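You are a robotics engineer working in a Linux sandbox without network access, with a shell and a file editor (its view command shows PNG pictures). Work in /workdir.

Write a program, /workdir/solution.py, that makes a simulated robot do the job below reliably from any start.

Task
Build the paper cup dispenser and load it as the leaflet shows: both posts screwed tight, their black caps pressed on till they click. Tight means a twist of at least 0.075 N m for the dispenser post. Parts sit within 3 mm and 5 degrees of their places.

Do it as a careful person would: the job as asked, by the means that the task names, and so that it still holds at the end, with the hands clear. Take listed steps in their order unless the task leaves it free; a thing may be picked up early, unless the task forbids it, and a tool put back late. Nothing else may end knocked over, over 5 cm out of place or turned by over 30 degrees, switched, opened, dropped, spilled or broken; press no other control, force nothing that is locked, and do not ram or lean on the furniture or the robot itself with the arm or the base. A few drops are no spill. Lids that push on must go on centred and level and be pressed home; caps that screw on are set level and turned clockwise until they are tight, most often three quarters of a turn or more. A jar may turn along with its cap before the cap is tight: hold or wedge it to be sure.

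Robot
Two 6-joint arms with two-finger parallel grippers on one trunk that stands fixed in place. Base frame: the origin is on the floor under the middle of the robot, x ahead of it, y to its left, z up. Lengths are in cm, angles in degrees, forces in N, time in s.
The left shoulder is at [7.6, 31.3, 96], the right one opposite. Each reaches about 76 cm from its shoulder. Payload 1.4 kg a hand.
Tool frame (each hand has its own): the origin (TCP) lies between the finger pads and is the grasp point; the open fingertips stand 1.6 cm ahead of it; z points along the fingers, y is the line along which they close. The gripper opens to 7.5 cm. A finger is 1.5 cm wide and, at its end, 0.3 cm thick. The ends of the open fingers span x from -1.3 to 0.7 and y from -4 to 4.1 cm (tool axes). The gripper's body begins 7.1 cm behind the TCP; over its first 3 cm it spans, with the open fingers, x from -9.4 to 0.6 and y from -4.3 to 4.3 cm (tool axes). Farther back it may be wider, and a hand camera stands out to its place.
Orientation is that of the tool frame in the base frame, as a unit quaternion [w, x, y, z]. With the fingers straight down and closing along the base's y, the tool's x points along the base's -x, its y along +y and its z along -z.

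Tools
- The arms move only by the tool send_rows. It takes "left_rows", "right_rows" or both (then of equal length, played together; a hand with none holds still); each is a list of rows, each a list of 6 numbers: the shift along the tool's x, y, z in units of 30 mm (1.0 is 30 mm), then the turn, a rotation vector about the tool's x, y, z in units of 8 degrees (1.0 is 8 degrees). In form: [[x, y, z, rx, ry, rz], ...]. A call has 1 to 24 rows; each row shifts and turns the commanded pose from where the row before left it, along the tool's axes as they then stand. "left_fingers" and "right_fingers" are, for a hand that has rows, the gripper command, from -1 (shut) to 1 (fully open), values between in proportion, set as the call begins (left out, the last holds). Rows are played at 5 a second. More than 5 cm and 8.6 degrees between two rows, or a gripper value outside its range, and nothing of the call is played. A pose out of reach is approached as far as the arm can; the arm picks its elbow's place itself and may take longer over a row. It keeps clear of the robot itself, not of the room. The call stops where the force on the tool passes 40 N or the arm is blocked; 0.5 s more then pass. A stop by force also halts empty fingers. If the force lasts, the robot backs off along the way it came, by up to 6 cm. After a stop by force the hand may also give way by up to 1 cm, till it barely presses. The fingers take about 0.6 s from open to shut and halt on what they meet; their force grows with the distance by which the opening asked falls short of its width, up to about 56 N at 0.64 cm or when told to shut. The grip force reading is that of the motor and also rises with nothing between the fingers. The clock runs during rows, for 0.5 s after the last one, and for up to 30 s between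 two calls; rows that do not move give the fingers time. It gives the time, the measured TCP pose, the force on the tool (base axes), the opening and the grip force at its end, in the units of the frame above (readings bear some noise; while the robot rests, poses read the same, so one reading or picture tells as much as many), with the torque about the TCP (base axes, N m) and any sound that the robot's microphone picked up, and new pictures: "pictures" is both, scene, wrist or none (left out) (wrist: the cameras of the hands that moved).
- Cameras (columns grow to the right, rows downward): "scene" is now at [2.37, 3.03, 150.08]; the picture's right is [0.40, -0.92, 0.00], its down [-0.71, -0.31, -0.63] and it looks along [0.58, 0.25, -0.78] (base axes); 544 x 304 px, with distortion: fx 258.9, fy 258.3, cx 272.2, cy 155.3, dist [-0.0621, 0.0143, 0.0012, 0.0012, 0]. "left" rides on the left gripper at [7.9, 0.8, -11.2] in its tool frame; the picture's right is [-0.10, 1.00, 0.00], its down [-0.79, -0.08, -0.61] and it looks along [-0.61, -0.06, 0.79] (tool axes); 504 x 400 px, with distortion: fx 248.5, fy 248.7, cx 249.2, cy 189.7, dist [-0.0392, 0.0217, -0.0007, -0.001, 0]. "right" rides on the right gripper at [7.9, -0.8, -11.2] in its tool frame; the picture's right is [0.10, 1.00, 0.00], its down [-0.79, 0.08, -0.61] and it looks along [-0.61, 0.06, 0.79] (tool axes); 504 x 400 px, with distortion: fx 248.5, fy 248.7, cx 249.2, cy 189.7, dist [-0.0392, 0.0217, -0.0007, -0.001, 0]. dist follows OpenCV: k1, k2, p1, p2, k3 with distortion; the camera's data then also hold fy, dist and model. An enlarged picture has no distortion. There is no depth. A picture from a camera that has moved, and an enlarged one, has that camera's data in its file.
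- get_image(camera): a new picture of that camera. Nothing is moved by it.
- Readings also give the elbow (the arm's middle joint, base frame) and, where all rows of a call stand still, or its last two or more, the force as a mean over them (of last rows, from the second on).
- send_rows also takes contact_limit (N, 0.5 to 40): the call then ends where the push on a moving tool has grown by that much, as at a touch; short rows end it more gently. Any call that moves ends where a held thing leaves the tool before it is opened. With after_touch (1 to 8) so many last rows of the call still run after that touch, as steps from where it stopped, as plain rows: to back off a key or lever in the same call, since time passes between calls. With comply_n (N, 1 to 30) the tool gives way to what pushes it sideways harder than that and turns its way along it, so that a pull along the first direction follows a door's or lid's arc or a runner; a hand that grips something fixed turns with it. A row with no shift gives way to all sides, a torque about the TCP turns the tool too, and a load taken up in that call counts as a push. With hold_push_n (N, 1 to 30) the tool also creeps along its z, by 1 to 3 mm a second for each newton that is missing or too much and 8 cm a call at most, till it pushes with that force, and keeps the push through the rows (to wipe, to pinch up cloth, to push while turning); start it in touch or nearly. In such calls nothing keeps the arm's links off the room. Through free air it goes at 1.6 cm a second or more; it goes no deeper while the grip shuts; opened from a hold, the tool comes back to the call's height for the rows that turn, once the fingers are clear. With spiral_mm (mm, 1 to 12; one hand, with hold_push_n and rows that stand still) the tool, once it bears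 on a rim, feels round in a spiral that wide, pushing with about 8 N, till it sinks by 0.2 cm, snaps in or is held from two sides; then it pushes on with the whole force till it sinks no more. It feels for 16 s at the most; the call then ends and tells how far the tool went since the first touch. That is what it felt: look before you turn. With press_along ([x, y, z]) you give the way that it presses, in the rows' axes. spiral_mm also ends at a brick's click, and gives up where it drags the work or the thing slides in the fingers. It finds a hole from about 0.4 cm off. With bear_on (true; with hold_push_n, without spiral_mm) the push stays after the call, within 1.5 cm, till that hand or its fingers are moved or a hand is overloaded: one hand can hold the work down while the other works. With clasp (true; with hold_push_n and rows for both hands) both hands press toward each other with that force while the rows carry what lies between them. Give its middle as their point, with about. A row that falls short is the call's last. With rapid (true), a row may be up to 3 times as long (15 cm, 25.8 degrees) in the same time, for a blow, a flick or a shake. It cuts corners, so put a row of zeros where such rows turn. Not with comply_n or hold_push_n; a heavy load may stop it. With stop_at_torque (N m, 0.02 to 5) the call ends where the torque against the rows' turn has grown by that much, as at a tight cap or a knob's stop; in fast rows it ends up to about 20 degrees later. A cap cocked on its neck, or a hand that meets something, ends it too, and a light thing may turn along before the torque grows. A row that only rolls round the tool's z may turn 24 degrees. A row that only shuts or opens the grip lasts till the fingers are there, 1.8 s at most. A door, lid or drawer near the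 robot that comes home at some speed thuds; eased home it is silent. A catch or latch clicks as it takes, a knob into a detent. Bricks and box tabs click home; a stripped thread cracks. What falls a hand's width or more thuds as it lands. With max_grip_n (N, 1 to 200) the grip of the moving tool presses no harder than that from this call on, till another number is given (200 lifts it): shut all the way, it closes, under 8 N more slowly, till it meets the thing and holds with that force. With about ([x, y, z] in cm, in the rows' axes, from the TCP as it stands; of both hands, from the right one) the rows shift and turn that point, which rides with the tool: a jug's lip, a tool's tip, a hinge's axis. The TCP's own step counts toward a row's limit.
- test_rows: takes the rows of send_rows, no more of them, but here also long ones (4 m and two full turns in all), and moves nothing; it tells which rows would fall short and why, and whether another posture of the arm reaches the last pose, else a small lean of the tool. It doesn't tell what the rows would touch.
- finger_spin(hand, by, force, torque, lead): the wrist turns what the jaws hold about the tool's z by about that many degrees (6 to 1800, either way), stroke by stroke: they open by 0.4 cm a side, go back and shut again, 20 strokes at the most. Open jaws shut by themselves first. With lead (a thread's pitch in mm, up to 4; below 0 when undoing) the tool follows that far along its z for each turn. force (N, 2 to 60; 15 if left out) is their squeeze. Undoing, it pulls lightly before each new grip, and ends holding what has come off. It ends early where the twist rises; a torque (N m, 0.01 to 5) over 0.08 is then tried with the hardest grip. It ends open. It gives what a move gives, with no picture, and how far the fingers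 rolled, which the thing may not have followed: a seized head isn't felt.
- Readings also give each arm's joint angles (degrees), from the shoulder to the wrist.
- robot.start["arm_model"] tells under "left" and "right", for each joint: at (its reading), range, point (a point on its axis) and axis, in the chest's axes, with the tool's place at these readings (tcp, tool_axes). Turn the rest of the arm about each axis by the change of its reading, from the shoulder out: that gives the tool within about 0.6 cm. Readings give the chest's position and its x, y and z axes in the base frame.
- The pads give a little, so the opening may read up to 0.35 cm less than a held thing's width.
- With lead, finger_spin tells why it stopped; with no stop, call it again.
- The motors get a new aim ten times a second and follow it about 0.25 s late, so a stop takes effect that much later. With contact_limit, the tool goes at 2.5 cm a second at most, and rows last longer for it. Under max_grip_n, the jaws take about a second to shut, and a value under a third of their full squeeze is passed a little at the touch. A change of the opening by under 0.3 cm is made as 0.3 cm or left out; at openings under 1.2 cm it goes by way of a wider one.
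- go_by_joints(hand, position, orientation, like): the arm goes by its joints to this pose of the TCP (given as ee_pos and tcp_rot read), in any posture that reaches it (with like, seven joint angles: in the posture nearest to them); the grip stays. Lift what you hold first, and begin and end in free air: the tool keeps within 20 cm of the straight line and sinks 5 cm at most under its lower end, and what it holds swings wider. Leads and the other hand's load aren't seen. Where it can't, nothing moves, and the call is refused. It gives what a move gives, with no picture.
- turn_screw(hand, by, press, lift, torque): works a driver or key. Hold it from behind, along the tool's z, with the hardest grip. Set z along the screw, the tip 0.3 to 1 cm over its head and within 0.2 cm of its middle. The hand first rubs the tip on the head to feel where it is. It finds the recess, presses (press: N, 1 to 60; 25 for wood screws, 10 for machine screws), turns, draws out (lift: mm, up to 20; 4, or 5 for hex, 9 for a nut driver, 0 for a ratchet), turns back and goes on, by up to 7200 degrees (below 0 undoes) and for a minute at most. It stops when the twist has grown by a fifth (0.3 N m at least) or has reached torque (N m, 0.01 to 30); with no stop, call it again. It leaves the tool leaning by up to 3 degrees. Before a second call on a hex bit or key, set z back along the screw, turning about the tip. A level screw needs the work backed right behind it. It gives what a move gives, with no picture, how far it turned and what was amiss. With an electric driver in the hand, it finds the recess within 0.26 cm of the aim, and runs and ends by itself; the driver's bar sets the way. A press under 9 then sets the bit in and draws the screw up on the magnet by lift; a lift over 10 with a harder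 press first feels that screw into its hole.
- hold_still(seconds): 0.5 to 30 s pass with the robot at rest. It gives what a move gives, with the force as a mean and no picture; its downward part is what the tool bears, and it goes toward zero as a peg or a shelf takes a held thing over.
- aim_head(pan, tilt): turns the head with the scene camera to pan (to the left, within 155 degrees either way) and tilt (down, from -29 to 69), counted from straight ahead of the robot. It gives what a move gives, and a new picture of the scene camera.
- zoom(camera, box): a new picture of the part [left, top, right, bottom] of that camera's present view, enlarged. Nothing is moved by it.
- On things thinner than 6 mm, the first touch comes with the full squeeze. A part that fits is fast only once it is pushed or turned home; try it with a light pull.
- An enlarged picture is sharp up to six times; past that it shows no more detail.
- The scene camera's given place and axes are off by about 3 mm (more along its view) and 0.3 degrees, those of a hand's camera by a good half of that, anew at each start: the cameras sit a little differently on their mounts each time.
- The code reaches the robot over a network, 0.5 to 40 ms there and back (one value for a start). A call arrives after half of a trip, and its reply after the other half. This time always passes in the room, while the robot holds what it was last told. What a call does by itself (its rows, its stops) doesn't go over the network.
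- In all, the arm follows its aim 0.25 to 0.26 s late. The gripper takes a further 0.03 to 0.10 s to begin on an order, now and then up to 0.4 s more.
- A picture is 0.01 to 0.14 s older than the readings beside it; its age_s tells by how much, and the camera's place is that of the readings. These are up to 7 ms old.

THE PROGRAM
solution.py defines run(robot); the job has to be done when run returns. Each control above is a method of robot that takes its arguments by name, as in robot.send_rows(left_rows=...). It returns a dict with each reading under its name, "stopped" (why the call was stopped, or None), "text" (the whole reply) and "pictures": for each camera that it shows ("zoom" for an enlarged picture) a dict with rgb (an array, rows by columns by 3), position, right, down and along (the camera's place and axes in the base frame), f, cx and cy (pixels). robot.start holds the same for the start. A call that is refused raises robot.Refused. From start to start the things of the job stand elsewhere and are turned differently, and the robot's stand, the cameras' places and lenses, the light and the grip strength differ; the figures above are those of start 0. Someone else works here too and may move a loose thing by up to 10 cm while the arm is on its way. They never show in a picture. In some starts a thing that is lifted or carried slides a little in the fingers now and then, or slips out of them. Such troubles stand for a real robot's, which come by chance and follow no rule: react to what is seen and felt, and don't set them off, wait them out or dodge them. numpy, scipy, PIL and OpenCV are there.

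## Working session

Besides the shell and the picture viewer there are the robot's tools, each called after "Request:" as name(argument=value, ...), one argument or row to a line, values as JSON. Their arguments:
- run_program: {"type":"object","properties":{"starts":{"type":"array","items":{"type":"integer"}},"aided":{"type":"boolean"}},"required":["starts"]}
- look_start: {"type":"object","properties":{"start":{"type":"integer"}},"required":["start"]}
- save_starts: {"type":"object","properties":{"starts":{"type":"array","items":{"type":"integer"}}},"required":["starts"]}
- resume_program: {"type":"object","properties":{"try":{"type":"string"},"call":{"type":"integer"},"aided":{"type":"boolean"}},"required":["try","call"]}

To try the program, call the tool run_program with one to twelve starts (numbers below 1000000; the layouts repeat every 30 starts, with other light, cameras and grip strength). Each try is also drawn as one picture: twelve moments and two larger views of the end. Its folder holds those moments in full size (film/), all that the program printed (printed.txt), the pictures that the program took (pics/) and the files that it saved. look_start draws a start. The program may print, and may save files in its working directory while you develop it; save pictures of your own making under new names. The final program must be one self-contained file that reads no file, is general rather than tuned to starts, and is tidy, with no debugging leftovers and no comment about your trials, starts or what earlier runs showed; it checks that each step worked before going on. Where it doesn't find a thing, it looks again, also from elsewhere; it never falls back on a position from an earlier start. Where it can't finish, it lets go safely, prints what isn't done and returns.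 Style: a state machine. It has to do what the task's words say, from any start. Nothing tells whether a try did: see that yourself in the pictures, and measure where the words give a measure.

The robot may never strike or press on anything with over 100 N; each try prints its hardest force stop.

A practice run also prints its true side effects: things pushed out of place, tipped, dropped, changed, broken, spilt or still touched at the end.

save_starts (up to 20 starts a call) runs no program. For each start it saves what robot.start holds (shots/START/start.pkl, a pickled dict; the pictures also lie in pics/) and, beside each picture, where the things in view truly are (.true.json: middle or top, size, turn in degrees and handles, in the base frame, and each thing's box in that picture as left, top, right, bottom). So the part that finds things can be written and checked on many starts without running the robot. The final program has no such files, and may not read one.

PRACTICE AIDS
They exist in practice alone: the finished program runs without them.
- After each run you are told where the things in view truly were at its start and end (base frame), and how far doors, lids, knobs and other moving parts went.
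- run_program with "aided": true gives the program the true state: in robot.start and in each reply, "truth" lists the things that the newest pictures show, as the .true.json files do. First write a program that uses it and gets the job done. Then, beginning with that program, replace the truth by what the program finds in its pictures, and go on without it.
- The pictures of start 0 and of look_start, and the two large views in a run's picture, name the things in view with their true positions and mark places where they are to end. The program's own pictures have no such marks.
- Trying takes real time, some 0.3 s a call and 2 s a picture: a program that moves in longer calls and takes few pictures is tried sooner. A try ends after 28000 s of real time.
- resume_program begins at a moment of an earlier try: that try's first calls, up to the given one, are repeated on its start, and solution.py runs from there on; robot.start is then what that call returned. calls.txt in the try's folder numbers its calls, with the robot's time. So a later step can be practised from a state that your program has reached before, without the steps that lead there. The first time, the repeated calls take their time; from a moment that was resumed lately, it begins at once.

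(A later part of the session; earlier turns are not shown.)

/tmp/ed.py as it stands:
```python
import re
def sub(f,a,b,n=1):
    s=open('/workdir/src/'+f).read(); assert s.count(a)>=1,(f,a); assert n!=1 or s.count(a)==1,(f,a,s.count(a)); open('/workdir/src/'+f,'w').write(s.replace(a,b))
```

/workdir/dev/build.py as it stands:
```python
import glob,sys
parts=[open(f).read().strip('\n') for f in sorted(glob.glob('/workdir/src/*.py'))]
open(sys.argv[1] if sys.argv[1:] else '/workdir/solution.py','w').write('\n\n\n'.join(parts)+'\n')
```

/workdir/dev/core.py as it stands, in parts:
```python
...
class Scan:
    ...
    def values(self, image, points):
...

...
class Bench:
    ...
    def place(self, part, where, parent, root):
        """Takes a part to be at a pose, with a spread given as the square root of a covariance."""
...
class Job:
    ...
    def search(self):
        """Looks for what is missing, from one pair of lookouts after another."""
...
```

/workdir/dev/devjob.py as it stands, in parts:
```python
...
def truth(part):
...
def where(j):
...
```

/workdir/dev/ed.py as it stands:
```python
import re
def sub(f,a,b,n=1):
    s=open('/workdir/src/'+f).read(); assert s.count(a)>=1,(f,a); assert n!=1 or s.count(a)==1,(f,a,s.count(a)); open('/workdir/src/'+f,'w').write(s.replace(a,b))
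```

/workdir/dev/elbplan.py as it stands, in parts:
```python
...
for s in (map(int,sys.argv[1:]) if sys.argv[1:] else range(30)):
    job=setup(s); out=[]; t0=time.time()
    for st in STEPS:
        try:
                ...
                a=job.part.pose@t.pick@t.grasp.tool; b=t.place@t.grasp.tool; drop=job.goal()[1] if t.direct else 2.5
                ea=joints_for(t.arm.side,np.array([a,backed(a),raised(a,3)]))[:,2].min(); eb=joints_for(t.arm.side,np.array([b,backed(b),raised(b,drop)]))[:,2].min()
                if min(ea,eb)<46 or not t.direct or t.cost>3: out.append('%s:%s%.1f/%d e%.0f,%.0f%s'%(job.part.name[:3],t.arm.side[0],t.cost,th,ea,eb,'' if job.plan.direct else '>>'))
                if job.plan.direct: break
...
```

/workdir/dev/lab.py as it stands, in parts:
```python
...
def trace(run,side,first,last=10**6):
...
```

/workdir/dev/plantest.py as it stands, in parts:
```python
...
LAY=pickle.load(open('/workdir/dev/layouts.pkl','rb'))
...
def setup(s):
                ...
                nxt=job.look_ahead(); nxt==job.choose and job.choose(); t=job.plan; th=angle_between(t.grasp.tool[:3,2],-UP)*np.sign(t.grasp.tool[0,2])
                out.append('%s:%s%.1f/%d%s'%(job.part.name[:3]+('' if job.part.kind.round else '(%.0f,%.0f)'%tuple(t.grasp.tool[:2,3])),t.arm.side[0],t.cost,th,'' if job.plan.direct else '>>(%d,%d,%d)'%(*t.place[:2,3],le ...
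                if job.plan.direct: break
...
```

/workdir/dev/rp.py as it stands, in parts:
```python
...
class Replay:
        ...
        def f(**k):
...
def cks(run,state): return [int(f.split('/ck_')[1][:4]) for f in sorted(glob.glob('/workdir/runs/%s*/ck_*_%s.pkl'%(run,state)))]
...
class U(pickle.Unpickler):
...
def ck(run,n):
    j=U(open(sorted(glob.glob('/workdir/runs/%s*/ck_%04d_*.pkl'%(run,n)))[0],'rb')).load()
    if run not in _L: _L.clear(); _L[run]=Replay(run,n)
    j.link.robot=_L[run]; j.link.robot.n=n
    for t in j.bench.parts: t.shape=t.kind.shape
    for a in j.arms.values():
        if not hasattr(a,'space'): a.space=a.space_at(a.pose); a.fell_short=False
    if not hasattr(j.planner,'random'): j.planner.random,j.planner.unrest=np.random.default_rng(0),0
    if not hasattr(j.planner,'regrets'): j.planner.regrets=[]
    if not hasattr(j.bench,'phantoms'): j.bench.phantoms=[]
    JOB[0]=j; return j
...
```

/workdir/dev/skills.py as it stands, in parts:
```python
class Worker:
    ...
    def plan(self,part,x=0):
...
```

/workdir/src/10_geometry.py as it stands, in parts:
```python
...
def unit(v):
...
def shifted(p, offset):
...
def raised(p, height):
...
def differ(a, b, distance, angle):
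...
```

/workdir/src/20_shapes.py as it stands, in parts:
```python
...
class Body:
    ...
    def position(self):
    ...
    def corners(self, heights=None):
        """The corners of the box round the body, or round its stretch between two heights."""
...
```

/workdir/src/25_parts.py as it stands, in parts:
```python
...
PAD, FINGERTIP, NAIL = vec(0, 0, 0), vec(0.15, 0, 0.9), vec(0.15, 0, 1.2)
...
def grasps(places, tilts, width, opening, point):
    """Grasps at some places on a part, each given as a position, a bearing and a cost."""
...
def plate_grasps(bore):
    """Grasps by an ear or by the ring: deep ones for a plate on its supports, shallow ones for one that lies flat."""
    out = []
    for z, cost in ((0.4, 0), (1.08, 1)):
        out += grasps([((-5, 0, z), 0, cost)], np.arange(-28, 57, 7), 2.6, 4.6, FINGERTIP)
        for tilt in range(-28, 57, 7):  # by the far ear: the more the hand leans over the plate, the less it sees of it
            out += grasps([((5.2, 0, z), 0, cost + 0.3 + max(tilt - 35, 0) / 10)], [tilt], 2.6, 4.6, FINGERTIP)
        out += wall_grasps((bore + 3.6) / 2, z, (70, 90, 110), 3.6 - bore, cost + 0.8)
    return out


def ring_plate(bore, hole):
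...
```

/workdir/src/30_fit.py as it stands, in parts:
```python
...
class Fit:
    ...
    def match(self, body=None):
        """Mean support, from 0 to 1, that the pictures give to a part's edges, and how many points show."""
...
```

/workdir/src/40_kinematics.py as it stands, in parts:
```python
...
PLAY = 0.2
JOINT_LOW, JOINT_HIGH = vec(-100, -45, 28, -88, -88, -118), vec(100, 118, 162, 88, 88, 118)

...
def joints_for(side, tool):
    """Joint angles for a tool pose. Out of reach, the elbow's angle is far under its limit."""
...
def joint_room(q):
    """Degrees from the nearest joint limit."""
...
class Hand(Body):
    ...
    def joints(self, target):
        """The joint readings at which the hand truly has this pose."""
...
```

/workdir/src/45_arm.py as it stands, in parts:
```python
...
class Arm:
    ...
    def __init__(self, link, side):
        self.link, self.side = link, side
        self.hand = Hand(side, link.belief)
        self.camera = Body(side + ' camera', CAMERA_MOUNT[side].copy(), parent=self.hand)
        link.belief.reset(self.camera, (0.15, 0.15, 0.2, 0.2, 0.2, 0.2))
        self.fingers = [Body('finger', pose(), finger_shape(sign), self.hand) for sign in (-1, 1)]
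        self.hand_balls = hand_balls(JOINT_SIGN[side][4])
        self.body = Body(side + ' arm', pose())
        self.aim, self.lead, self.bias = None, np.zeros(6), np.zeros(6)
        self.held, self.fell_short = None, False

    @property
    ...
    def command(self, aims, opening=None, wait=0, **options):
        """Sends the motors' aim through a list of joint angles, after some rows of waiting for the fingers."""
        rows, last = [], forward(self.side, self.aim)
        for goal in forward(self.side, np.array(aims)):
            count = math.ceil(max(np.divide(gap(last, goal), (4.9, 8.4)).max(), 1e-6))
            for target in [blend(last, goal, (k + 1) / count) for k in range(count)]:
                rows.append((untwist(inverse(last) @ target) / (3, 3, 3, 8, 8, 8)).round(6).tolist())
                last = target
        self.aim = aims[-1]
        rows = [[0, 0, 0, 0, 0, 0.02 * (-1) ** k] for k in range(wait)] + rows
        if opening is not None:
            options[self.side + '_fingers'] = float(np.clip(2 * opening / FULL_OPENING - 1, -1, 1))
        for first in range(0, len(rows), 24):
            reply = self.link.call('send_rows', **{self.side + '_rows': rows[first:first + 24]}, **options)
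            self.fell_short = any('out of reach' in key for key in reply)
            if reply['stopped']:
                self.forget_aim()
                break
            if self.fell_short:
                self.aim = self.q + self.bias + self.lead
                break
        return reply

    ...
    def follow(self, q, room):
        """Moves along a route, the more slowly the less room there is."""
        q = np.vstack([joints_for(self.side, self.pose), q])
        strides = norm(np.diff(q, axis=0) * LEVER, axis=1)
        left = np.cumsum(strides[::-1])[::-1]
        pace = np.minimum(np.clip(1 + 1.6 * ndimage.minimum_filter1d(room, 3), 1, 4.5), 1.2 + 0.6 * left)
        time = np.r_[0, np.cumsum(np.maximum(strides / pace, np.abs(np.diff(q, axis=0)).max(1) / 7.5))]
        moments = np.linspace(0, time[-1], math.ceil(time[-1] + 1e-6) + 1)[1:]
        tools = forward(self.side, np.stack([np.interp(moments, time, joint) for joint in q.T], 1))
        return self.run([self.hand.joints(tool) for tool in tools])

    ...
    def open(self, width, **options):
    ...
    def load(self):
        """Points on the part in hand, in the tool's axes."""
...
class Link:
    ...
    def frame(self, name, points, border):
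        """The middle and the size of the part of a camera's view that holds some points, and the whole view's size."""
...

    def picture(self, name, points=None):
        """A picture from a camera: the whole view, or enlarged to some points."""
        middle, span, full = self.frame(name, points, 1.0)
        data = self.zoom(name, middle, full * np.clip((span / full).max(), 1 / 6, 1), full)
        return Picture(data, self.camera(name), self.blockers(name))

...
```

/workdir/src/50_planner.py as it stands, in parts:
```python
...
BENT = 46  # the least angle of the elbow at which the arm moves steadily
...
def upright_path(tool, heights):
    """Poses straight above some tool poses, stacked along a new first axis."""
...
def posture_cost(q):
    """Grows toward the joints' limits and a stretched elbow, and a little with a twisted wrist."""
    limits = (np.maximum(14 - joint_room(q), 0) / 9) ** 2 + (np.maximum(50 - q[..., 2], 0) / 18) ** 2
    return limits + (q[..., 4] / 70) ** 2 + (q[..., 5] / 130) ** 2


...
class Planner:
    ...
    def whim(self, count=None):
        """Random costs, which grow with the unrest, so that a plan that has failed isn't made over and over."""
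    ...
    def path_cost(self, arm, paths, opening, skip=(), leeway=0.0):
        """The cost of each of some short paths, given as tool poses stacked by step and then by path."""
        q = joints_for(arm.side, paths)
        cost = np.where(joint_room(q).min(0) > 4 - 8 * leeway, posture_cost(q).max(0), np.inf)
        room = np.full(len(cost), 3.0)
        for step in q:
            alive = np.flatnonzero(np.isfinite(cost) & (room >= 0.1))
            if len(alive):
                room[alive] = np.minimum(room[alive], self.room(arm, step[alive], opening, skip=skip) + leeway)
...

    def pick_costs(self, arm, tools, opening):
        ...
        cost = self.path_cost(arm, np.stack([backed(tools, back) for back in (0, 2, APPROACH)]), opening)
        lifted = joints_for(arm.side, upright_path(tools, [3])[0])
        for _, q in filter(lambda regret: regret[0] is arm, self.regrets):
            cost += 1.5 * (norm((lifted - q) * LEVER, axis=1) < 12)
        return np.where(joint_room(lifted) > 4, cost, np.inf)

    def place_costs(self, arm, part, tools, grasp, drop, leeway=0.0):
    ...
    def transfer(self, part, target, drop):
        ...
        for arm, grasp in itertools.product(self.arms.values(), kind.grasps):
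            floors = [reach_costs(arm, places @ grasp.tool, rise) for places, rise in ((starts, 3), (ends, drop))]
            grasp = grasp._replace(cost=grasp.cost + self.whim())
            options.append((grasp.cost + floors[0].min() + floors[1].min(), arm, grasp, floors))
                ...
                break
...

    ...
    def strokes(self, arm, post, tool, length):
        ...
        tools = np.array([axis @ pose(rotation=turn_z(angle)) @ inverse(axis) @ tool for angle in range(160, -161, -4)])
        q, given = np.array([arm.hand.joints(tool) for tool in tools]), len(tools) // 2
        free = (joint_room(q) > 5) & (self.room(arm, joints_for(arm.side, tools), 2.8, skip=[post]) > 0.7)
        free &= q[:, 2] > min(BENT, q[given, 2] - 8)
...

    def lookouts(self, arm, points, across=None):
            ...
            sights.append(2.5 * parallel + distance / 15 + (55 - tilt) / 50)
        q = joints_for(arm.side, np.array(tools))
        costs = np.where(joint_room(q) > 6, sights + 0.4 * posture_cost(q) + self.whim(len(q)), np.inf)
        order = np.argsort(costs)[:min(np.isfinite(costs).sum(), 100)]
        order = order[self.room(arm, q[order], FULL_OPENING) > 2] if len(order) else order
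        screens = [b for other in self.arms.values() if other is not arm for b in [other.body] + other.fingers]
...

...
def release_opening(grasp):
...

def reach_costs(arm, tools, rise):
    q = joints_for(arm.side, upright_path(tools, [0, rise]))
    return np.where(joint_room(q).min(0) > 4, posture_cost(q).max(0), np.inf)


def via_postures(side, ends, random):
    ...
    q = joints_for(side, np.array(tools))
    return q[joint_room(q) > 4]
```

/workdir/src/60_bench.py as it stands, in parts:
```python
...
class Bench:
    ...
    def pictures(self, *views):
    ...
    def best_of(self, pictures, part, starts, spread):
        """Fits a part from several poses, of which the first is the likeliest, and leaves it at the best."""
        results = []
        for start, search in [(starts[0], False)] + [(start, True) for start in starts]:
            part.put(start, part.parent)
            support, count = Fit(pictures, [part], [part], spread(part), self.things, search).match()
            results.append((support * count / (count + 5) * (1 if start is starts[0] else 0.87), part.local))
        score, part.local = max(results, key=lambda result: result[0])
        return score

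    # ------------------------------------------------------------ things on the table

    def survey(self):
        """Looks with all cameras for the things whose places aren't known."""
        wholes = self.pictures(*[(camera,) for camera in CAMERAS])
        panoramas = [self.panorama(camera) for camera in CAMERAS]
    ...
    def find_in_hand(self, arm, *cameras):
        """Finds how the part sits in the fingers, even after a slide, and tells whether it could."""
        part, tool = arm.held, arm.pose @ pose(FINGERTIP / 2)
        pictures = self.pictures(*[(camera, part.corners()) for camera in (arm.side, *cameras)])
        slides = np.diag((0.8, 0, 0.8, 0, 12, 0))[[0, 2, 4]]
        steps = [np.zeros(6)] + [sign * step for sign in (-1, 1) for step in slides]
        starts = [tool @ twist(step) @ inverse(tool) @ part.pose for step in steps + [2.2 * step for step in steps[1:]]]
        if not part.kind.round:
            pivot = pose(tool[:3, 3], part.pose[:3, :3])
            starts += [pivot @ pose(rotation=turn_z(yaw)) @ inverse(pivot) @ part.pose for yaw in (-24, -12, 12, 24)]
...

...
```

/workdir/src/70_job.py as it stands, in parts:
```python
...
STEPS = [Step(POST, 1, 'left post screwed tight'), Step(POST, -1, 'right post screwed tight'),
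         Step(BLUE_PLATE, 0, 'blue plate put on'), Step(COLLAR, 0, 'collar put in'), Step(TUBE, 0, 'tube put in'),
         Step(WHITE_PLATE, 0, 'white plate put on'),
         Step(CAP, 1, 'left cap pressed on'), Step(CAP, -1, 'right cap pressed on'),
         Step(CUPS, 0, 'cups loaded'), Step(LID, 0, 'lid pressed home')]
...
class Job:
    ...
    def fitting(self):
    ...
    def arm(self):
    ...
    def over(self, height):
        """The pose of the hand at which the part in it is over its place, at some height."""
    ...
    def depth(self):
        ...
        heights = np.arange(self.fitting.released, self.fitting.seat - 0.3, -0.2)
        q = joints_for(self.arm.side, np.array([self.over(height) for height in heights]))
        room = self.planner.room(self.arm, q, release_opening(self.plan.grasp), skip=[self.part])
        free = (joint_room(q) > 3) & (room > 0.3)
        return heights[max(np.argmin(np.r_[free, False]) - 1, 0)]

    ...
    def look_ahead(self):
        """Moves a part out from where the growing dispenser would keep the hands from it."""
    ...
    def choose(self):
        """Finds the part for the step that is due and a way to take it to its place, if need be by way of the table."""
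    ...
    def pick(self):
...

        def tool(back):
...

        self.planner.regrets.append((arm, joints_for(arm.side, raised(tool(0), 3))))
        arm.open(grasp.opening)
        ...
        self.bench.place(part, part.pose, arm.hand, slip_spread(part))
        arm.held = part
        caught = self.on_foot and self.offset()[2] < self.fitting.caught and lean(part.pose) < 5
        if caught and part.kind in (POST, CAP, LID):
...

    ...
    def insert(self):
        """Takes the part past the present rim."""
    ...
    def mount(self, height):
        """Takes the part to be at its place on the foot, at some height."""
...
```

```bash
cd /workdir; cat > t.py <<'E'
import sys; sys.path.insert(0,'dev')
from ed import *
sub('40_kinematics.py','vec(-100, -45, 28,','vec(-100, -45, 30,')
sub('50_planner.py','(np.maximum(50 - q[..., 2], 0) / 18) ** 2','(np.maximum(BENT + 6 - q[..., 2], 0) / 11) ** 2')
sub('50_planner.py','''        q = joints_for(arm.side, paths)
        cost = np.where(joint_room(q).min(0) > 4 - 8 * leeway, posture_cost(q).max(0), np.inf)
        room = np.full(len(cost), 3.0)
        for step in q:
''','''        cost, room = reach_costs(arm, paths, 4 - 8 * leeway), np.full(paths.shape[1], 3.0)
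        for step in joints_for(arm.side, paths):
''')
sub('50_planner.py','''        lifted = joints_for(arm.side, upright_path(tools, [3])[0])
''','''        lifted = arm.hand.joints(upright_path(tools, [3])[0])
''')
sub('70_job.py','(arm, joints_for(arm.side, raised(tool(0), 3)))','(arm, arm.hand.joints(raised(tool(0), 3)))')
sub('50_planner.py','''        return np.where(joint_room(lifted) > 4, cost, np.inf)
''','''        return np.maximum(cost, reach_costs(arm, upright_path(tools, [3])))
''')
sub('50_planner.py','''def reach_costs(arm, tools, rise):
    q = joints_for(arm.side, upright_path(tools, [0, rise]))
    return np.where(joint_room(q).min(0) > 4, posture_cost(q).max(0), np.inf)
''','''def reach_costs(arm, paths, margin=4.0):
    """The cost of the worst posture on each of some paths, given as tool poses stacked by step and then by path."""
    costs, near = np.full(paths.shape[1], np.inf), joint_room(joints_for(arm.side, paths)).min(0) > -8
    if near.any():
        q = arm.hand.joints(paths[:, near])
        costs[near] = np.where(joint_room(q).min(0) > margin, posture_cost(q).max(0), np.inf)
    return costs
''')
sub('50_planner.py','''            floors = [reach_costs(arm, places @ grasp.tool, rise) for places, rise in ((starts, 3), (ends, drop))]
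''','''            floors = [reach_costs(arm, upright_path(places @ grasp.tool, [0, rise]))
                      for places, rise in ((starts, 3), (ends, drop))]
''')
sub('50_planner.py','''        """The cost of each of some short paths, given as tool poses stacked by step and then by path."""
''','''        """The cost of each of some short paths, for its postures and for what it comes near to."""
''')
sub('50_planner.py','''        q, given = np.array([arm.hand.joints(tool) for tool in tools]), len(tools) // 2
''','''        q, given = arm.hand.joints(tools), len(tools) // 2
''')
sub('50_planner.py','''        q = joints_for(arm.side, np.array(tools))
        costs = np.where(joint_room(q) > 6, sights + 0.4 * posture_cost(q) + self.whim(len(q)), np.inf)
''','''        q = joints_for(arm.side, np.array(tools))
        handy = (joint_room(q) > 6) & (q[:, 2] > BENT)
        costs = np.where(handy, sights + 0.4 * posture_cost(q) + self.whim(len(q)), np.inf)
''')
sub('50_planner.py','''    return q[joint_room(q) > 4]''','''    return q[(joint_room(q) > 4) & (q[:, 2] > BENT)]''')
sub('70_job.py','''        q = joints_for(self.arm.side, np.array([self.over(height) for height in heights]))
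        room = self.planner.room(self.arm, q, release_opening(self.plan.grasp), skip=[self.part])
        free = (joint_room(q) > 3) & (room > 0.3)
''','''        tools, opening = np.array([self.over(height) for height in heights]), release_opening(self.plan.grasp)
        room = self.planner.room(self.arm, joints_for(self.arm.side, tools), opening, skip=[self.part])
        free = (joint_room(self.arm.hand.joints(tools)) > 1.5) & (room > 0.3)
''')
sub('45_arm.py','''        return self.run([self.hand.joints(tool) for tool in tools])''','''        return self.run(self.hand.joints(tools))''')
E
python t.py; grep -n "q = None\|self.q, self.play" src/40*; 
cat > t2.py <<'E'
import sys; sys.path.insert(0,'dev')
from rp import *
from plantest import setup,LAY
import re
# layout 0 white plate pose
job=setup(0)
for st in STEPS[:6]:
    job.look_ahead()==job.choose and job.choose()
    if st.kind is WHITE_PLATE: break
    job.mount(st.kind.fitting.seat); job.fitted.append(job.part)
t=job.plan; T=raised(t.place@t.grasp.tool,4); print(joints_for('left',T),t.cost)
for d in sorted(glob.glob('runs/03[12]*')+glob.glob('runs/02[89]*')):
    run=d.split('/')[1]; c=cks(run,'review')
    if len(c)<7: continue
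    j=U(open(sorted(glob.glob('%s/ck_%04d_*.pkl'%(d,c[6])))[0],'rb')).load()
    s=int(run.split('start')[1]); f=[x for x in LAY[s%30] if 'foot' in x['name']][0]
    off=np.r_[j.foot.position[:2]-f['centre'][:2],j.foot.position[2]-TABLE]
    print(run,off,j.arms['left'].hand.joints(shifted(T,off))-joints_for('left',T))
E
OMP_NUM_THREADS=1 python t2.py
```

```text
87:        self.q, self.play = None, np.zeros(6)
[ -7.83  52.59  40.97  75.03 -55.22 -76.18] 8.482121691138486
028_start212 [-0.13 -0.54 -0.04] [-0.72 -1.5   2.72 -2.49  1.83  0.61]
028_start213 [ 0.16 -0.31 -0.06] [ 0.54  0.12  0.43 -0.32 -1.67 -0.32]
028_start216 [ 0.04  0.18 -0.04] [  0.27   6.36 -11.71   8.3    0.33   1.76]
028_start219 [ 0.19 -0.71 -0.05] [  0.38   6.07 -11.12   7.43  -0.48  -0.73]
028_start220 [-0.41  0.22 -0.04] [-0.5  -4.99  8.49 -6.84 -0.08  2.48]
028_start224 [-0.42 -0.69 -0.05] [-1.69 -5.03  9.22 -8.1   1.85 -0.72]
028_start225 [-0.34  0.22 -0.03] [ 1.99 -4.58  7.46 -4.82 -4.43 -1.35]
028_start239 [-0.45  0.17 -0.05] [-0.02 -2.64  5.41 -3.73  0.35  2.51]
029_start242 [-0.26 -0.62 -0.04] [-1.38 -2.94  5.53 -4.44  2.09  1.48]
029_start246 [ 0.61  0.27 -0.03] [  0.33   7.61 -13.99   9.85   0.45   1.29]
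029_start250 [-0.06  0.35 -0.05] [-0.09 -5.02  8.26 -6.38  0.09  2.17]
029_start256 [-0.35 -0.18 -0.04] [-0.84  0.2  -0.22 -0.92  2.12 -3.29]
029_start258 [ 0.64 -0.2  -0.05] [ -0.33  14.34 -28.88  15.91   0.63  -2.28]
029_start259 [-0.88 -0.5  -0.02] [-0.15 -4.58  8.06 -6.31  0.19  0.2 ]
029_start263 [-0.32 -0.39 -0.04] [-0.13 -5.62  9.98 -8.23 -0.91  2.24]
029_start268 [-0.27 -0.46 -0.06] [ 0.2  -4.87  8.71 -6.88 -1.61 -3.22]
031_start300 [-0.4  -0.32 -0.04] [-0.3  -4.45  7.84 -6.32 -0.37  0.11]
031_start304 [-0.07 -0.1  -0.06] [ 0.28 -1.53  3.16 -2.43 -0.5   2.02]
031_start305 [-0.    0.71 -0.06] [-0.62  5.09 -9.45  6.57  1.99 -1.34]
031_start308 [-1.62 -0.48 -0.03] [ -1.87  -7.99  14.13 -11.91   0.49   0.06]
031_start311 [ 0.25 -0.25 -0.05] [  0.1    6.91 -12.91   8.66  -0.2    2.69]
031_start313 [ 0.15  0.39 -0.05] [-0.17  0.82 -1.22  1.34  0.14  0.53]
031_start320 [-0.08  0.25 -0.07] [-0.12  1.07 -1.97  1.53  0.37  0.19]
031_start327 [ 1.09 -0.05 -0.03] [-0.65 -2.28  4.38 -3.74  0.33 -0.13]
032_start330 [-0.39  0.   -0.04] [-0.5  -4.41  7.71 -6.23 -0.28 -0.11]
032_start338 [-0.89 -0.15 -0.04] [-1.24 -6.18 10.98 -9.3   0.3  -1.1 ]
032_start339 [-0.28 -0.06 -0.05] [  0.28   6.96 -12.54   8.35  -0.46  -1.18]
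032_start351 [-0.28  0.2  -0.04] [-0.18 -0.77  1.78 -1.32  0.39 -0.73]
032_start354 [-0.46  0.25 -0.03] [-0.7  -5.92 10.52 -9.19 -0.06 -0.39]
032_start355 [-0.43 -0.17 -0.03] [ 1.19 -7.5  12.72 -9.9  -3.9   1.55]
032_start357 [ 0.6   0.09 -0.03] [-0.49 -1.33  2.22 -2.47  0.24 -0.32]
032_start359 [-0.01 -0.17 -0.05] [-0.01 -2.21  4.31 -3.21  0.24  2.47]
```

```bash
cd /workdir; python - <<'E'
s=open('dev/elbplan.py').read()
s=s.replace("job=setup(s); out=[]; t0=time.time()","job=setup(s); out=[]; t0=time.time()\n    for a in job.arms.values(): a.hand.terms[10:13]=-float(os.environ.get('SHORT',0))*unit(job.foot.position+UP*38-ARM_BASE[a.side])")
s=s.replace("joints_for(t.arm.side,","t.arm.hand.joints(").replace("job.part.name[:3],","job.part.name[:3]+('' if job.part.kind.round else '(%.0f,%.0f)'%tuple(t.grasp.tool[:2,3])),")
open('dev/elbplan.py','w').write(s)
E
cd dev; export OMP_NUM_THREADS=1; python -c "import lab"; export SHORT=1.2; (timeout 550 python elbplan.py 0 2 3 4 5 6 13 14 > ../o1.txt 2>&1 &  timeout 550 python elbplan.py 15 18 19 21 24 26 27 8 10 11 16 > ../o2.txt 2>&1; wait); cat ../o1.txt ../o2.txt
```

```text
0 [55. 16.] **no way to take the white plate to its place 84s
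2 [53. 13.] whi(-5,0):r6.3/0 e76,56>> | whi(6,0):l3.4/-27 e118,57 13s
3 [50. -2.] whi(-5,0):r5.1/42 e150,36 14s
4 [50.  8.] whi(-5,0):r6.0/0 e101,85>> | whi(-6,0):r3.1/49 e130,58 12s
5 [44.  3.]  6s
6 [41. 11.] whi(5,0):r3.4/49 e138,52 | cap:l7.0/-84 e131,81>> 22s
13 [50.  3.] whi(-5,0):r5.4/0 e97,90>> 10s
14 [54.  4.] whi(-5,0):r5.9/-6 e72,68>> 10s
15 [52.  3.] blu(-6,0):l2.0/49 e140,46 4s
18 [47. -6.] cap:l7.9/-70 e140,104>> | cap:r3.0/84 e47,141 22s
19 [54.  3.] blu(-6,0):l2.3/49 e146,46 | whi(-5,0):r6.9/0 e81,88>> | whi(-6,0):l4.0/49 e128,43 | **the cap is not to be seen 35s
21 [45.  8.] whi(-5,0):r5.2/0 e108,103>> 13s
24 [47. 13.] cup:l7.1/-98 e58,87>> | whi(-5,0):r5.8/0 e94,70>> 24s
26 [44. 15.]  4s
27 [51. -6.] whi(-5,0):r6.2/0 e81,86>> | whi(-6,0):l3.3/49 e125,51 10s
8 [53.  2.] whi(-5,0):r5.6/0 e81,66>> | cap:l3.3/-49 e142,70 | cap:r3.8/-56 e134,51 10s
10 [44.  4.] whi(-5,0):r4.8/0 e118,91>> | cap:r3.6/77 e110,129 15s
11 [48. 11.] whi(-5,0):r5.4/0 e94,61>> 12s
16 [51.  7.] whi(-5,0):r5.8/0 e84,71>> | cap:l3.5/-56 e147,57 10s
```

```bash
cd /workdir; cat > t.py <<'E'
import sys; sys.path.insert(0,'dev')
from ed import *
sub('25_parts.py','''    """Grasps by an ear or by the ring: deep ones for a plate on its supports, shallow ones for one that lies flat."""
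''','''    """Grasps by an ear, by the ring or across it: deep for a plate on its supports, shallow for one that lies flat."""
''')
sub('25_parts.py','''3.6 - bore, cost + 0.8)
''','''3.6 - bore, cost + 0.8)
        across = [((0, 0, z), bearing, cost + 5) for bearing in (-50, -30, 30, 50)]
        out += grasps(across, np.arange(0, 57, 7), 7.2, 7.5, FINGERTIP)
''')
E
python t.py; cd dev; export OMP_NUM_THREADS=1; python -c "import lab";  (SHORT=1.2 timeout 550 python elbplan.py 0 2 19 > ../o1.txt 2>&1 &  SHORT=0 timeout 550 python elbplan.py 0 2 19 > ../o2.txt 2>&1; wait); cat ../o1.txt ../o2.txt; python - <<'E'
import pickle
L=pickle.load(open('/workdir/dev/layouts.pkl','rb'))
print([t for t in L[0] if 'white' in t['name']])
E
```

```text
0 [55. 16.] whi(-0,0):l7.0/42 e59,55 10s
2 [53. 13.] whi(-5,0):r6.3/0 e76,85>> | whi(-5,0):l3.4/42 e121,51 16s
19 [54.  3.] blu(-6,0):l2.3/49 e146,46 | whi(-1,0):r6.8/49 e125,57 | **the cap is not to be seen 13s
0 [55. 16.] whi(-0,0):l6.7/35 e47,52 11s
2 [53. 13.] whi(-5,0):r6.0/0 e80,61>> 17s
19 [54.  3.] blu(-5,0):l1.9/42 e142,44 | whi(-5,0):r6.0/0 e85,56>> | whi(6,0):l3.2/-27 e84,51 | **the cap is not to be seen 13s
[{'name': 'white ring plate', 'centre': [49.3, -14.0, 75.0], 'size': [13.0, 7.2, 0.8], 'yaw': 0.0, 'tilt': 0, 'foot_top_z': [74.6, 75.4], 'box': [-24, 219, -2, 250]}]
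```

```bash
cd /workdir; grep -n "PICK cap" runs/032_start339/trace.txt | head -3; awk '/PICK cap/{c++} c>=1' runs/032_start339/trace.txt | head -34 | cut -c1-200; grep -h "best_of" runs/03[12]*/trace.txt runs/02[89]*/trace.txt | grep -v "^$" | wc -l
```

```text
321:[522 728s] PICK cap left w 1.7 at [1.18 0.   1.27] tilt -70 cost 3.6 
337:[557 742s] PICK cap left w 1.7 at [-0.66  0.    1.98] tilt 56 cost 1.8 
[522 728s] PICK cap left w 1.7 at [1.18 0.   1.27] tilt -70 cost 3.6 
[526 737s] SETBACK in pick cap the cap is not where it was
[526 737s] RECOVER
[526 737s] REVIEW
[534 742s]   check board 0.76 board 0.84 foot 0.53 lid 0.67 cups 0.54 cap 0.44
[551 742s]   look ['s1'] all 0.59 foot 0.43/38 moved [ 0. -0.  0.] 0.0 true-est [0.3  0.05 1.15] tilt 0 z0 0.0
[551 742s]   look ['l1'] all 0.59 foot 0.50/41 moved [ 0. -0.  0.] 0.0 true-est [0.3  0.05 1.15] tilt 0 z0 0.0
[551 742s]   look ['r1'] all 0.62 foot 0.63/36 moved [0. 0. 0.] 0.0 true-est [0.3  0.05 1.15] tilt 0 z0 0.0
[551 742s]   look ['s3', 'l2', 'r2'] all 0.67 foot 0.64/217 moved [ 0. -0.  0.] 0.0 true-est [0.29 0.06 1.15] tilt 0 z0 0.0
[551 742s]   find cap 0.42 [27.18 40.28 73.98] lean 88 true-est [ 0.12 -0.28 -0.18] tilt 87 z0 -0.3
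[551 742s] LOOK_AHEAD
[551 742s] CHOOSE
[554 742s]   best_of cap 0.59 from first 0.06 1.3 true-est [ 0.14 -0.28 -0.18] tilt 87 z0 -0.3
[554 742s]   look ['s5', 'l6', 'r6'] all 0.61 cap 0.68/74 moved [ 0.03 -0.02  0.05] 0.6 true-est [ 0.12 -0.26 -0.23] tilt 87 z0 -0.3
[557 742s]   best_of cap 0.64 from first 0.05 0.3 true-est [ 0.42  0.03 -0.12] tilt 0 z0 0.0
[557 742s]   look ['s5', 'l6', 'r6'] all 0.54 cap 0.00/0 moved [-0. -0. -0.] 0.0 true-est [ 0.12 -0.25 -0.23] tilt 87 z0 -0.3
[557 742s] PICK cap left w 1.7 at [-0.66  0.    1.98] tilt 56 cost 1.8 
[562 761s]   look ['l1', 'l6'] all 0.63 cap 0.61/173 moved [0.01 0.02 0.08] 0.5 true-est [ 0.1  -0.27 -0.31] tilt 87 z0 -0.3
[564 762s]   look ['l6'] all 0.63 cap 0.63/155 moved [ 0.   -0.    0.01] 0.9 true-est [ 0.1  -0.28 -0.31] tilt 87 z0 -0.3
[570 768s]    settle False miss [-0.07 -0.03 -0.1 ] lag [ 0.19  0.62  0.3  -1.1   0.52 -0.  ]
[571 769s] LIFT opening 1.57
[573 770s]   best_of cap 0.70 from first 2.12 3.0 true-est [ 1.11 -2.08  0.75] tilt 88 z0 2.9
[573 770s]   look ['l5'] all 0.89 cap 0.89/56 moved [0. 0. 0.] 0.1 off [12.65 29.53  2.99] lean 86.4 yaw 0.0 true-est [ 1.11 -2.08  0.75] tilt 88 z0 2.9
[573 770s] REDIRECT
[573 770s] CARRY cap left w 1.7 at [-1.74  0.14  0.06] tilt 55 cost 1.5 
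[576 777s]   best_of cap 0.57 from first 0.07 0.2 true-est [-0.65  0.93 -2.15] tilt 1 z0 19.2
[576 777s]   look ['l6'] all 0.60 cap 0.60/86 moved [-0.01  0.01  0.  ] 0.0 off [ 0.33  0.09 21.4 ] lean 0.7 yaw 0.0 true-est [-0.64  0.92 -2.15] tilt 1 z0 19.2
[578 777s]   look ['l1', 's4'] all 0.57 cap 0.34/31 moved [-0.   -0.05 -0.04] 0.1 off [ 0.28  0.08 21.36] lean 0.8 yaw 0.0 true-est [-0.64  0.97 -2.11] tilt 1 z0 19.2
[580 777s]   look ['l4', 's5'] all 0.56 cap 0.47/67 moved [ 0.   -0.01  0.01] 0.1 off [ 0.28  0.07 21.37] lean 0.8 yaw 0.0 true-est [-0.64  0.97 -2.11] tilt 1 z0 19.2
[582 783s]   look ['r1'] all 0.56 cap 0.09/12 moved [ 0.   -0.01 -0.  ] 0.0 off [ 0.26  0.05 21.41] lean 0.7 yaw 0.0 true-est [-0.56  1.   -2.05] tilt 1 z0 19.3
[584 783s]   best_of cap 0.45 from first 0.58 0.0 true-est [-0.17  0.57 -2.06] tilt 1 z0 19.3
[584 783s]   look ['l6', 'r6'] all 0.57 cap 0.55/90 moved [-0.  0. -0.] 0.0 off [ 0.51  0.57 21.41] lean 0.7 yaw 0.0 true-est [-0.17  0.56 -2.06] tilt 1 z0 19.3
[584 783s] ALIGN
[587 784s]   look ['l3', 'r5'] all 0.57 cap 0.49/60 moved [-0.01  0.02  0.04] 0.2 off [ 0.7   0.02 20.95] lean 0.6 yaw 0.0 true-est [-0.15  0.61 -2.09] tilt 1 z0 18.8
1752
```

```bash
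cd /workdir; python - <<'E'
import glob,re
for f in sorted(glob.glob('runs/03[12]*/trace.txt')+glob.glob('runs/02[789]*/trace.txt')):
    st=''
    for l in open(f):
        m=re.match(r'\[(\d+) \d+s\] ([A-Z_]+)',l)
        if m and m[2]!='SETBACK': st=m[2]+'@'+m[1]
        m=re.search(r'\[(\d+) .*best_of (.*) ([\d.]+) from first ([\d.]+) ([\d.]+) (.*)',l)
        if m and (float(m[4])>0.7 or float(m[5])>15): print(f.split('/')[1].replace('start',''),st,m[1],m[2],m[3],m[4],m[5],m[6][:45])
E
```

```text
027_182 CARRY@436 438 tube 0.37 1.90 4.8 true-est [-1.52  0.08 -0.87] tilt 0 z0 12.5
027_182 CARRY@446 448 tube 0.35 0.95 2.3 true-est [-1.25  0.13 -0.16] tilt 5 z0 11.1
027_182 INSPECT@491 494 tube 0.23 1.11 2.1 true-est [ 17.96   2.11 -12.88] tilt 90 z0 -0
027_195 CARRY@451 453 tube 0.31 1.97 7.3 true-est [-0.1  -0.02  1.71] tilt 0 z0 12.6
027_195 CARRY@462 464 tube 0.37 2.17 8.3 true-est [ 1.05 -0.9   2.67] tilt 8 z0 13.5
027_195 CARRY@472 474 tube 0.24 1.37 5.4 true-est [ 1.4  -0.85  1.76] tilt 8 z0 14.6
027_195 CARRY@483 485 tube 0.29 1.61 8.5 true-est [ 0.77 -1.31  1.89] tilt 8 z0 13.1
028_212 LIFT@54 56 post 0.54 1.84 5.4 true-est [ 0.07  0.65 -0.34] tilt 2 z0 0.8
028_212 CARRY@56 58 post 0.71 1.39 4.9 true-est [-0.02  0.39  0.01] tilt 5 z0 3.5
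028_225 CARRY@59 61 post 0.48 2.24 8.9 true-est [ 0.89 -0.16 -0.41] tilt 4 z0 1.2
029_250 LIFT@54 56 post 0.45 1.90 6.2 true-est [ 0.57 -0.5  -0.52] tilt 1 z0 1.0
031_308 CHOOSE@690 696 cap 0.53 1.36 88.4 true-est [ 1.04 -0.12 -0.15] tilt 87 z0 -0.3
031_327 ALIGN@828 833 cups 0.41 0.92 4.4 true-est [-1.43  0.06 -0.22] tilt 7 z0 19.1
032_339 LIFT@571 573 cap 0.70 2.12 3.0 true-est [ 1.11 -2.08  0.75] tilt 88 z0 2.9
032_339 ALIGN@722 735 cap 0.68 1.12 1.9 true-est [-0.37  0.23 -2.11] tilt 1 z0 18.4
032_339 INSERT@773 780 cap 0.77 0.80 1.0 true-est [ 0.51  0.01 -2.02] tilt 2 z0 18.4
032_351 CARRY@156 158 post 0.57 2.37 2.2 true-est [ 0.23 -0.35  0.18] tilt 2 z0 1.8
032_354 LIFT@159 161 cups 0.48 5.10 32.1 true-est [ 0.16 -0.45 -2.09] tilt 90 z0 2.3
032_354 SET_DOWN@172 175 cups 0.41 2.07 12.1 true-est [ 0.32 -1.03 -0.99] tilt 63 z0 -1.1
032_357 ALIGN@530 551 white plate 0.32 2.47 28.9 true-est [-4.36 -1.46 -1.64] tilt 4 z0 19.3
032_357 RECOVER@554 555 white plate 0.33 2.47 28.1 true-est [-5.88  5.68 -7.15] tilt 29 z0 16.1
032_359 CHOOSE@563 569 cap 0.43 1.36 94.1 true-est [ 0.1   0.17 -0.2 ] tilt 90 z0 -0.3
```

```bash
cd /workdir; cat > t.py <<'E'
import sys; sys.path.insert(0,'dev')
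from ed import *
sub('60_bench.py','''        """Fits a part from several poses, of which the first is the likeliest, and leaves it at the best."""
        results = []
        for start, search in [(starts[0], False)] + [(start, True) for start in starts]:
            part.put(start, part.parent)
            support, count = Fit(pictures, [part], [part], spread(part), self.things, search).match()
            results.append((support * count / (count + 5) * (1 if start is starts[0] else 0.87), part.local))
        score, part.local = max(results, key=lambda result: result[0])
        return score
''','''        """Fits a part from several poses, of which the first is the likeliest, and leaves it at the best.

        Of fits that are about as good, one that hides much more of the part than another counts for less.
        """
        fits = []
        for start, search in [(starts[0], False)] + [(start, True) for start in starts]:
            part.put(start, part.parent)
            support, count = Fit(pictures, [part], [part], spread(part), self.things, search).match()
            fits.append((support * count / (count + 5) * (1 if start is starts[0] else 0.87), count, part.local))
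        highest = max(score for score, _, _ in fits)
        most = max(count for score, count, _ in fits if score >= 0.7 * highest)
        score, _, part.local = max(fits, key=lambda fit: fit[0] * min(most, 1.5 * fit[1]))
        return score
''')
sub('60_bench.py','''        pictures = self.pictures(*[(camera, part.corners()) for camera in (arm.side, *cameras)])
        slides''','''        pictures = self.pictures(*[(camera, part.corners(), 1.8) for camera in (arm.side, *cameras)])
        slides''')
sub('60_bench.py','''        if not part.kind.round:
            pivot''','''        if differ(part.local, arm.as_taken, 0.5, 8):
            starts.append(arm.pose @ arm.as_taken)
        if not part.kind.round:
            pivot''')
sub('45_arm.py','''    def picture(self, name, points=None):
        """A picture from a camera: the whole view, or enlarged to some points."""
        middle, span, full = self.frame(name, points, 1.0)''','''    def picture(self, name, points=None, border=1.0):
        """A picture from a camera: the whole view, or enlarged to some points and a border round them."""
        middle, span, full = self.frame(name, points, border)''')
sub('45_arm.py','''        self.held, self.fell_short = None, False
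''','''        self.held, self.as_taken = None, None  # the part in hand, and how it sat in the fingers at first
        self.fell_short = False
''')
sub('70_job.py','''        arm.held = part
''','''        arm.held, arm.as_taken = part, part.local
''')
E
python t.py; sed -i "s/        if not hasattr(a,'space')/        if not hasattr(a,'as_taken'): a.as_taken=a.held and a.held.local\n&/" dev/rp.py
cat > t2.py <<'E'
import sys; sys.path.insert(0,'dev')
from rp import *
for run,n,call in (('032_start339',571,573),('028_start212',54,56),('029_start250',54,56),('032_start354',159,161)):
    j=ck(run,n); arm=j.arm; b=j.part.local.copy()
    try:
        j.link.call('send_rows'); r=j.bench.find_in_hand(arm)
        print(run,r,gap(b,j.part.local),truth(j.part))
    except Exception as e: print(run,repr(e))
E
OMP_NUM_THREADS=1 python t2.py; grep -A14 "PICK cups" runs/032_start354/trace.txt | head -30 | cut -c1-190
```

```text
032_start339 True (np.float64(0.34113173142226405), np.float64(3.099963644843029)) true-est [ 0.1  -0.26 -0.32] tilt 88 z0 2.9
028_start212 True (np.float64(1.831217961333635), np.float64(4.756937734704027)) true-est [-0.03  0.55 -0.21] tilt 2 z0 0.8
029_start250 True (np.float64(1.9138831843763184), np.float64(4.891604144151214)) true-est [ 0.46 -0.51 -0.39] tilt 1 z0 1.0
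032_start354 True (np.float64(0.13082146025754546), np.float64(0.18844340579963575)) true-est [ 0.54 -0.23 -0.02] tilt 90 z0 2.3
[146 260s] PICK cups left w 4.8 at [0.  0.  8.6] tilt -98 cost 6.4 RELAY
[151 275s]   look ['l1', 'l2'] all 0.61 cups 0.60/320 moved [0.09 0.18 0.1 ] 0.0 true-est [ 0.49 -0.25 -0.04] tilt 90 z0 -0.5
[153 276s]   look ['l2'] all 0.52 cups 0.52/202 moved [-0.    0.01  0.01] 0.1 true-est [ 0.5  -0.25 -0.04] tilt 90 z0 -0.5
[158 281s]    settle True miss [ 0.01 -0.01  0.02] lag [-0.19 -0.5  -0.03 -0.2   0.3   0.  ]
[159 283s] LIFT opening 4.65
[161 284s]   best_of cups 0.48 from first 5.10 32.1 true-est [ 0.16 -0.45 -2.09] tilt 90 z0 2.3
[161 284s]   look ['l2'] all 0.65 cups 0.64/44 moved [0.08 0.06 0.2 ] 0.8 off [-3.99 -6.68 10.46] lean 123.3 yaw 0.0 true-est [ 0.11 -0.49 -2.23] tilt 90 z0 2.3
[161 284s] SET_DOWN
[163 292s]    ! ['left hand out of reach, approached as far as the arm can: row 4 (row 4: joint 4 at its end (1 is at the shoulder); short by 1.1 cm and 5.0 degrees)']
[163 292s] SETBACK in set_down cups the left arm did not get there
[163 292s] RECOVER
[164 292s]   best_of cups 0.50 from first 0.50 3.7 true-est [ 0.27 -0.16 -2.55] tilt 69 z0 2.0
[164 292s]   look ['l1'] all 0.68 cups 0.60/34 moved [0.14 0.04 0.18] 1.1 off [-11.63   8.44  10.56] lean 106.1 yaw 0.0 true-est [ 0.14 -0.16 -2.63] tilt 69 z0 2.0
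[164 292s] REVIEW
[172 300s]   check board 0.70 board 0.68 foot 0.66 blue plate 0.60 lid 0.66 white plate 0.64 collar 0.52 cap 0.36 cap 0.30 tube 0.25 post 0.44
--
[755 939s] PICK cups left w 4.8 at [ 0.  0. 10.] tilt 63 cost 0.6 
[760 949s]   look ['l1', 'l2'] all 0.62 cups 0.55/185 moved [-0.05  0.02 -0.07] 0.6 true-est [ 0.68 -0.21  0.  ] tilt 90 z0 -0.5
[762 950s]   look ['l2'] all 0.63 cups 0.56/121 moved [-0.   -0.01  0.01] 0.1 true-est [ 0.68 -0.2  -0.01] tilt 90 z0 -0.5
[768 956s]    settle False miss [-0.03 -0.02  0.04] lag [-0.19 -0.6   0.31 -0.32  0.25  0.2 ]
[769 958s] LIFT opening 4.65
[771 959s]   best_of cups 0.55 from first 0.08 0.9 true-est [ 0.59 -0.21 -0.05] tilt 90 z0 2.2
[771 959s]   look ['l1'] all 0.68 cups 0.59/103 moved [-0.04  0.01 -0.03] 0.2 off [ 6.49 13.14  5.13] lean 90.6 yaw 0.0 true-est [ 0.61 -0.22 -0.03] tilt 90 z0 2.2
[771 959s] REDIRECT
[771 959s] CARRY cups left w 4.8 at [ 0.06 -0.07 10.1 ] tilt 63 cost 0.0 
[773 964s]   best_of cups 0.56 from first 0.30 1.3 true-est [ 0.   -0.03 -0.11] tilt 0 z0 20.9
[773 964s]   look ['l1'] all 0.66 cups 0.59/98 moved [ 0.08 -0.07  0.09] 0.1 off [-0.24 -0.08 21.13] lean 0.9 yaw 0.0 true-est [-0.07  0.03 -0.2 ] tilt 0 z0 20.9
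[775 964s]   look ['l1', 's4'] all 0.62 cups 0.53/85 moved [-0.07  0.18 -0.06] 0.8 off [-0.06 -0.02 21.07] lean 1.0 yaw 0.0 true-est [-0.07 -0.1  -0.14] tilt 0 z0 20.9
[777 964s]   look ['l3', 's5'] all 0.58 cups 0.50/145 moved [-0.06 -0.02  0.07] 0.1 off [-0.08  0.05 21.14] lean 1.1 yaw 0.0 true-est [-0.01 -0.09 -0.2 ] tilt 0 z0 20.9
[779 969s]   look ['r1'] all 0.48 cups 0.33/40 moved [-0.08 -0.02  0.07] 0.2 off [-0.06  0.15 21.17] lean 1.0 yaw 0.0 true-est [ 0.1  -0.11 -0.23] tilt 0 z0 20.8
```

```bash
cd /workdir; cat dev/exp.py; head -5 solution.py; python dev/build.py /tmp/b.py; awk 'length>120' /tmp/b.py
```

```text
from devjob import *
def go(robot): drive(robot,until=lambda j:j.setbacks>3)
import sys; sys.path.insert(0,'/workdir/dev')
from exp import go
def run(robot): go(robot)
        """Sees whether the part sits as it should. In doubt, it looks from elsewhere, and whether the foot has moved."""
```

Request:
run_program(
  starts=[360,379],
  aided=true,
)

```text
start 360: the program ran to its end; ended at 1115 s after 871 calls; force stops 0; side effects: none; picture: runs/033_start360/film.png
truly, at the start (base frame, cm): dispenser foot middle [54.8, 16.5, 74.1], turned -90.0 degrees; blue ring plate middle [49.3, 47.0, 75.0], turned 0.0 degrees; rubber collar middle [52.3, 36.0, 74.9], turned -90.0 degrees; clear dispenser tube middle [69.2, 39.4, 78.4], turned 72.0 degrees; white ring plate middle [49.3, -14.0, 75.0], turned 0.0 degrees; tasting cup stack middle [71.0, 2.6, 78.6], turned -23.0 degrees; dispenser lid middle [50.4, -2.2, 75.2], turned -24.0 degrees; dispenser post middle [62.8, 48.5, 83.1], turned -90.0 degrees; dispenser post middle [62.8, -15.5, 83.1], turned -90.0 degrees; post cap middle [45.4, 26.1, 74.0], turned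 -112.0 degrees; post cap middle [49.7, 6.4, 74.0], turned -138.0 degrees; second dispenser parts board middle [53.3, -8.5, 73.9], turned -90.0 degrees; first dispenser parts board middle [53.3, 41.5, 73.9], turned -90.0 degrees
truly, at the end (base frame, cm): dispenser foot middle [54.8, 16.5, 74.1], turned -90.0 degrees; blue ring plate middle [54.8, 16.5, 81.8], turned -90.0 degrees; rubber collar middle [54.8, 16.4, 82.5], turned -129.0 degrees; clear dispenser tube middle [54.8, 16.5, 87.6], turned 51.0 degrees; white ring plate middle [54.8, 16.5, 91.0], turned 90.0 degrees; tasting cup stack middle [54.8, 16.5, 84.0], turned -15.0 degrees; dispenser lid middle [54.9, 16.4, 93.3], turned 6.0 degrees; dispenser post middle [54.8, 21.7, 83.5], turned -121.0 degrees; dispenser post middle [54.8, 11.3, 83.5], turned -70.0 degrees; post cap middle [54.8, 21.7, 92.4], turned -122.0 degrees; post cap middle [54.8, 11.3, 92.4], turned -139.0 degrees; first dispenser parts board middle [53.3, 41.5, 73.9], turned -90.0 degrees
[871 1114s] END fitted 10
calls 871 real 2000 cpu 181 MB 361 {'aim_head': 2, 'send_rows': 1530, 'zoom': 274}

start 379: the program ran to its end; ended at 1110 s after 910 calls; force stops 0; side effects: none; picture: runs/033_start379/film.png
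truly, at the start (base frame, cm): dispenser foot middle [53.9, 3.4, 74.1], turned -86.0 degrees; blue ring plate middle [48.4, 29.9, 75.0], turned 3.0 degrees; rubber collar middle [51.3, 20.3, 74.9], turned -10.0 degrees; clear dispenser tube middle [70.1, 20.9, 78.0], turned -24.0 degrees; white ring plate middle [49.3, -29.0, 75.0], turned 0.0 degrees; tasting cup stack middle [71.9, -17.2, 78.6], turned -177.0 degrees; dispenser lid middle [53.4, -20.5, 75.2], turned -157.0 degrees; dispenser post middle [61.8, 32.1, 83.1], turned -87.0 degrees; dispenser post middle [62.8, -30.5, 83.1], turned -90.0 degrees; post cap middle [43.2, 21.7, 74.8], turned 0.0 degrees; post cap middle [46.5, -9.7, 74.0], turned 44.0 degrees; second dispenser parts board middle [53.3, -23.5, 73.9], turned -90.0 degrees; first dispenser parts board middle [52.7, 24.6, 73.9], turned -87.0 degrees
truly, at the end (base frame, cm): dispenser foot middle [54.0, 3.4, 74.1], turned -86.0 degrees; blue ring plate middle [54.0, 3.5, 81.8], turned -86.0 degrees; rubber collar middle [54.0, 3.4, 82.5], turned -27.0 degrees; clear dispenser tube middle [54.1, 3.4, 87.6], turned -20.0 degrees; white ring plate middle [54.0, 3.4, 91.0], turned -86.0 degrees; tasting cup stack middle [54.1, 3.5, 84.0], turned -156.0 degrees; dispenser lid middle [54.1, 3.5, 93.3], turned -134.0 degrees; dispenser post middle [53.6, 8.6, 83.5], turned -115.0 degrees; dispenser post middle [54.3, -1.7, 83.5], turned -59.0 degrees; post cap middle [53.6, 8.6, 92.4], turned -17.0 degrees; post cap middle [54.3, -1.7, 92.4], turned 48.0 degrees; first dispenser parts board middle [52.7, 24.6, 73.9], turned -87.0 degrees; second dispenser parts board middle [53.3, -23.5, 73.9], turned -90.0 degrees
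[910 1110s] END fitted 10
calls 910 real 1993 cpu 194 MB 373 {'aim_head': 2, 'send_rows': 1504, 'zoom': 277}
```

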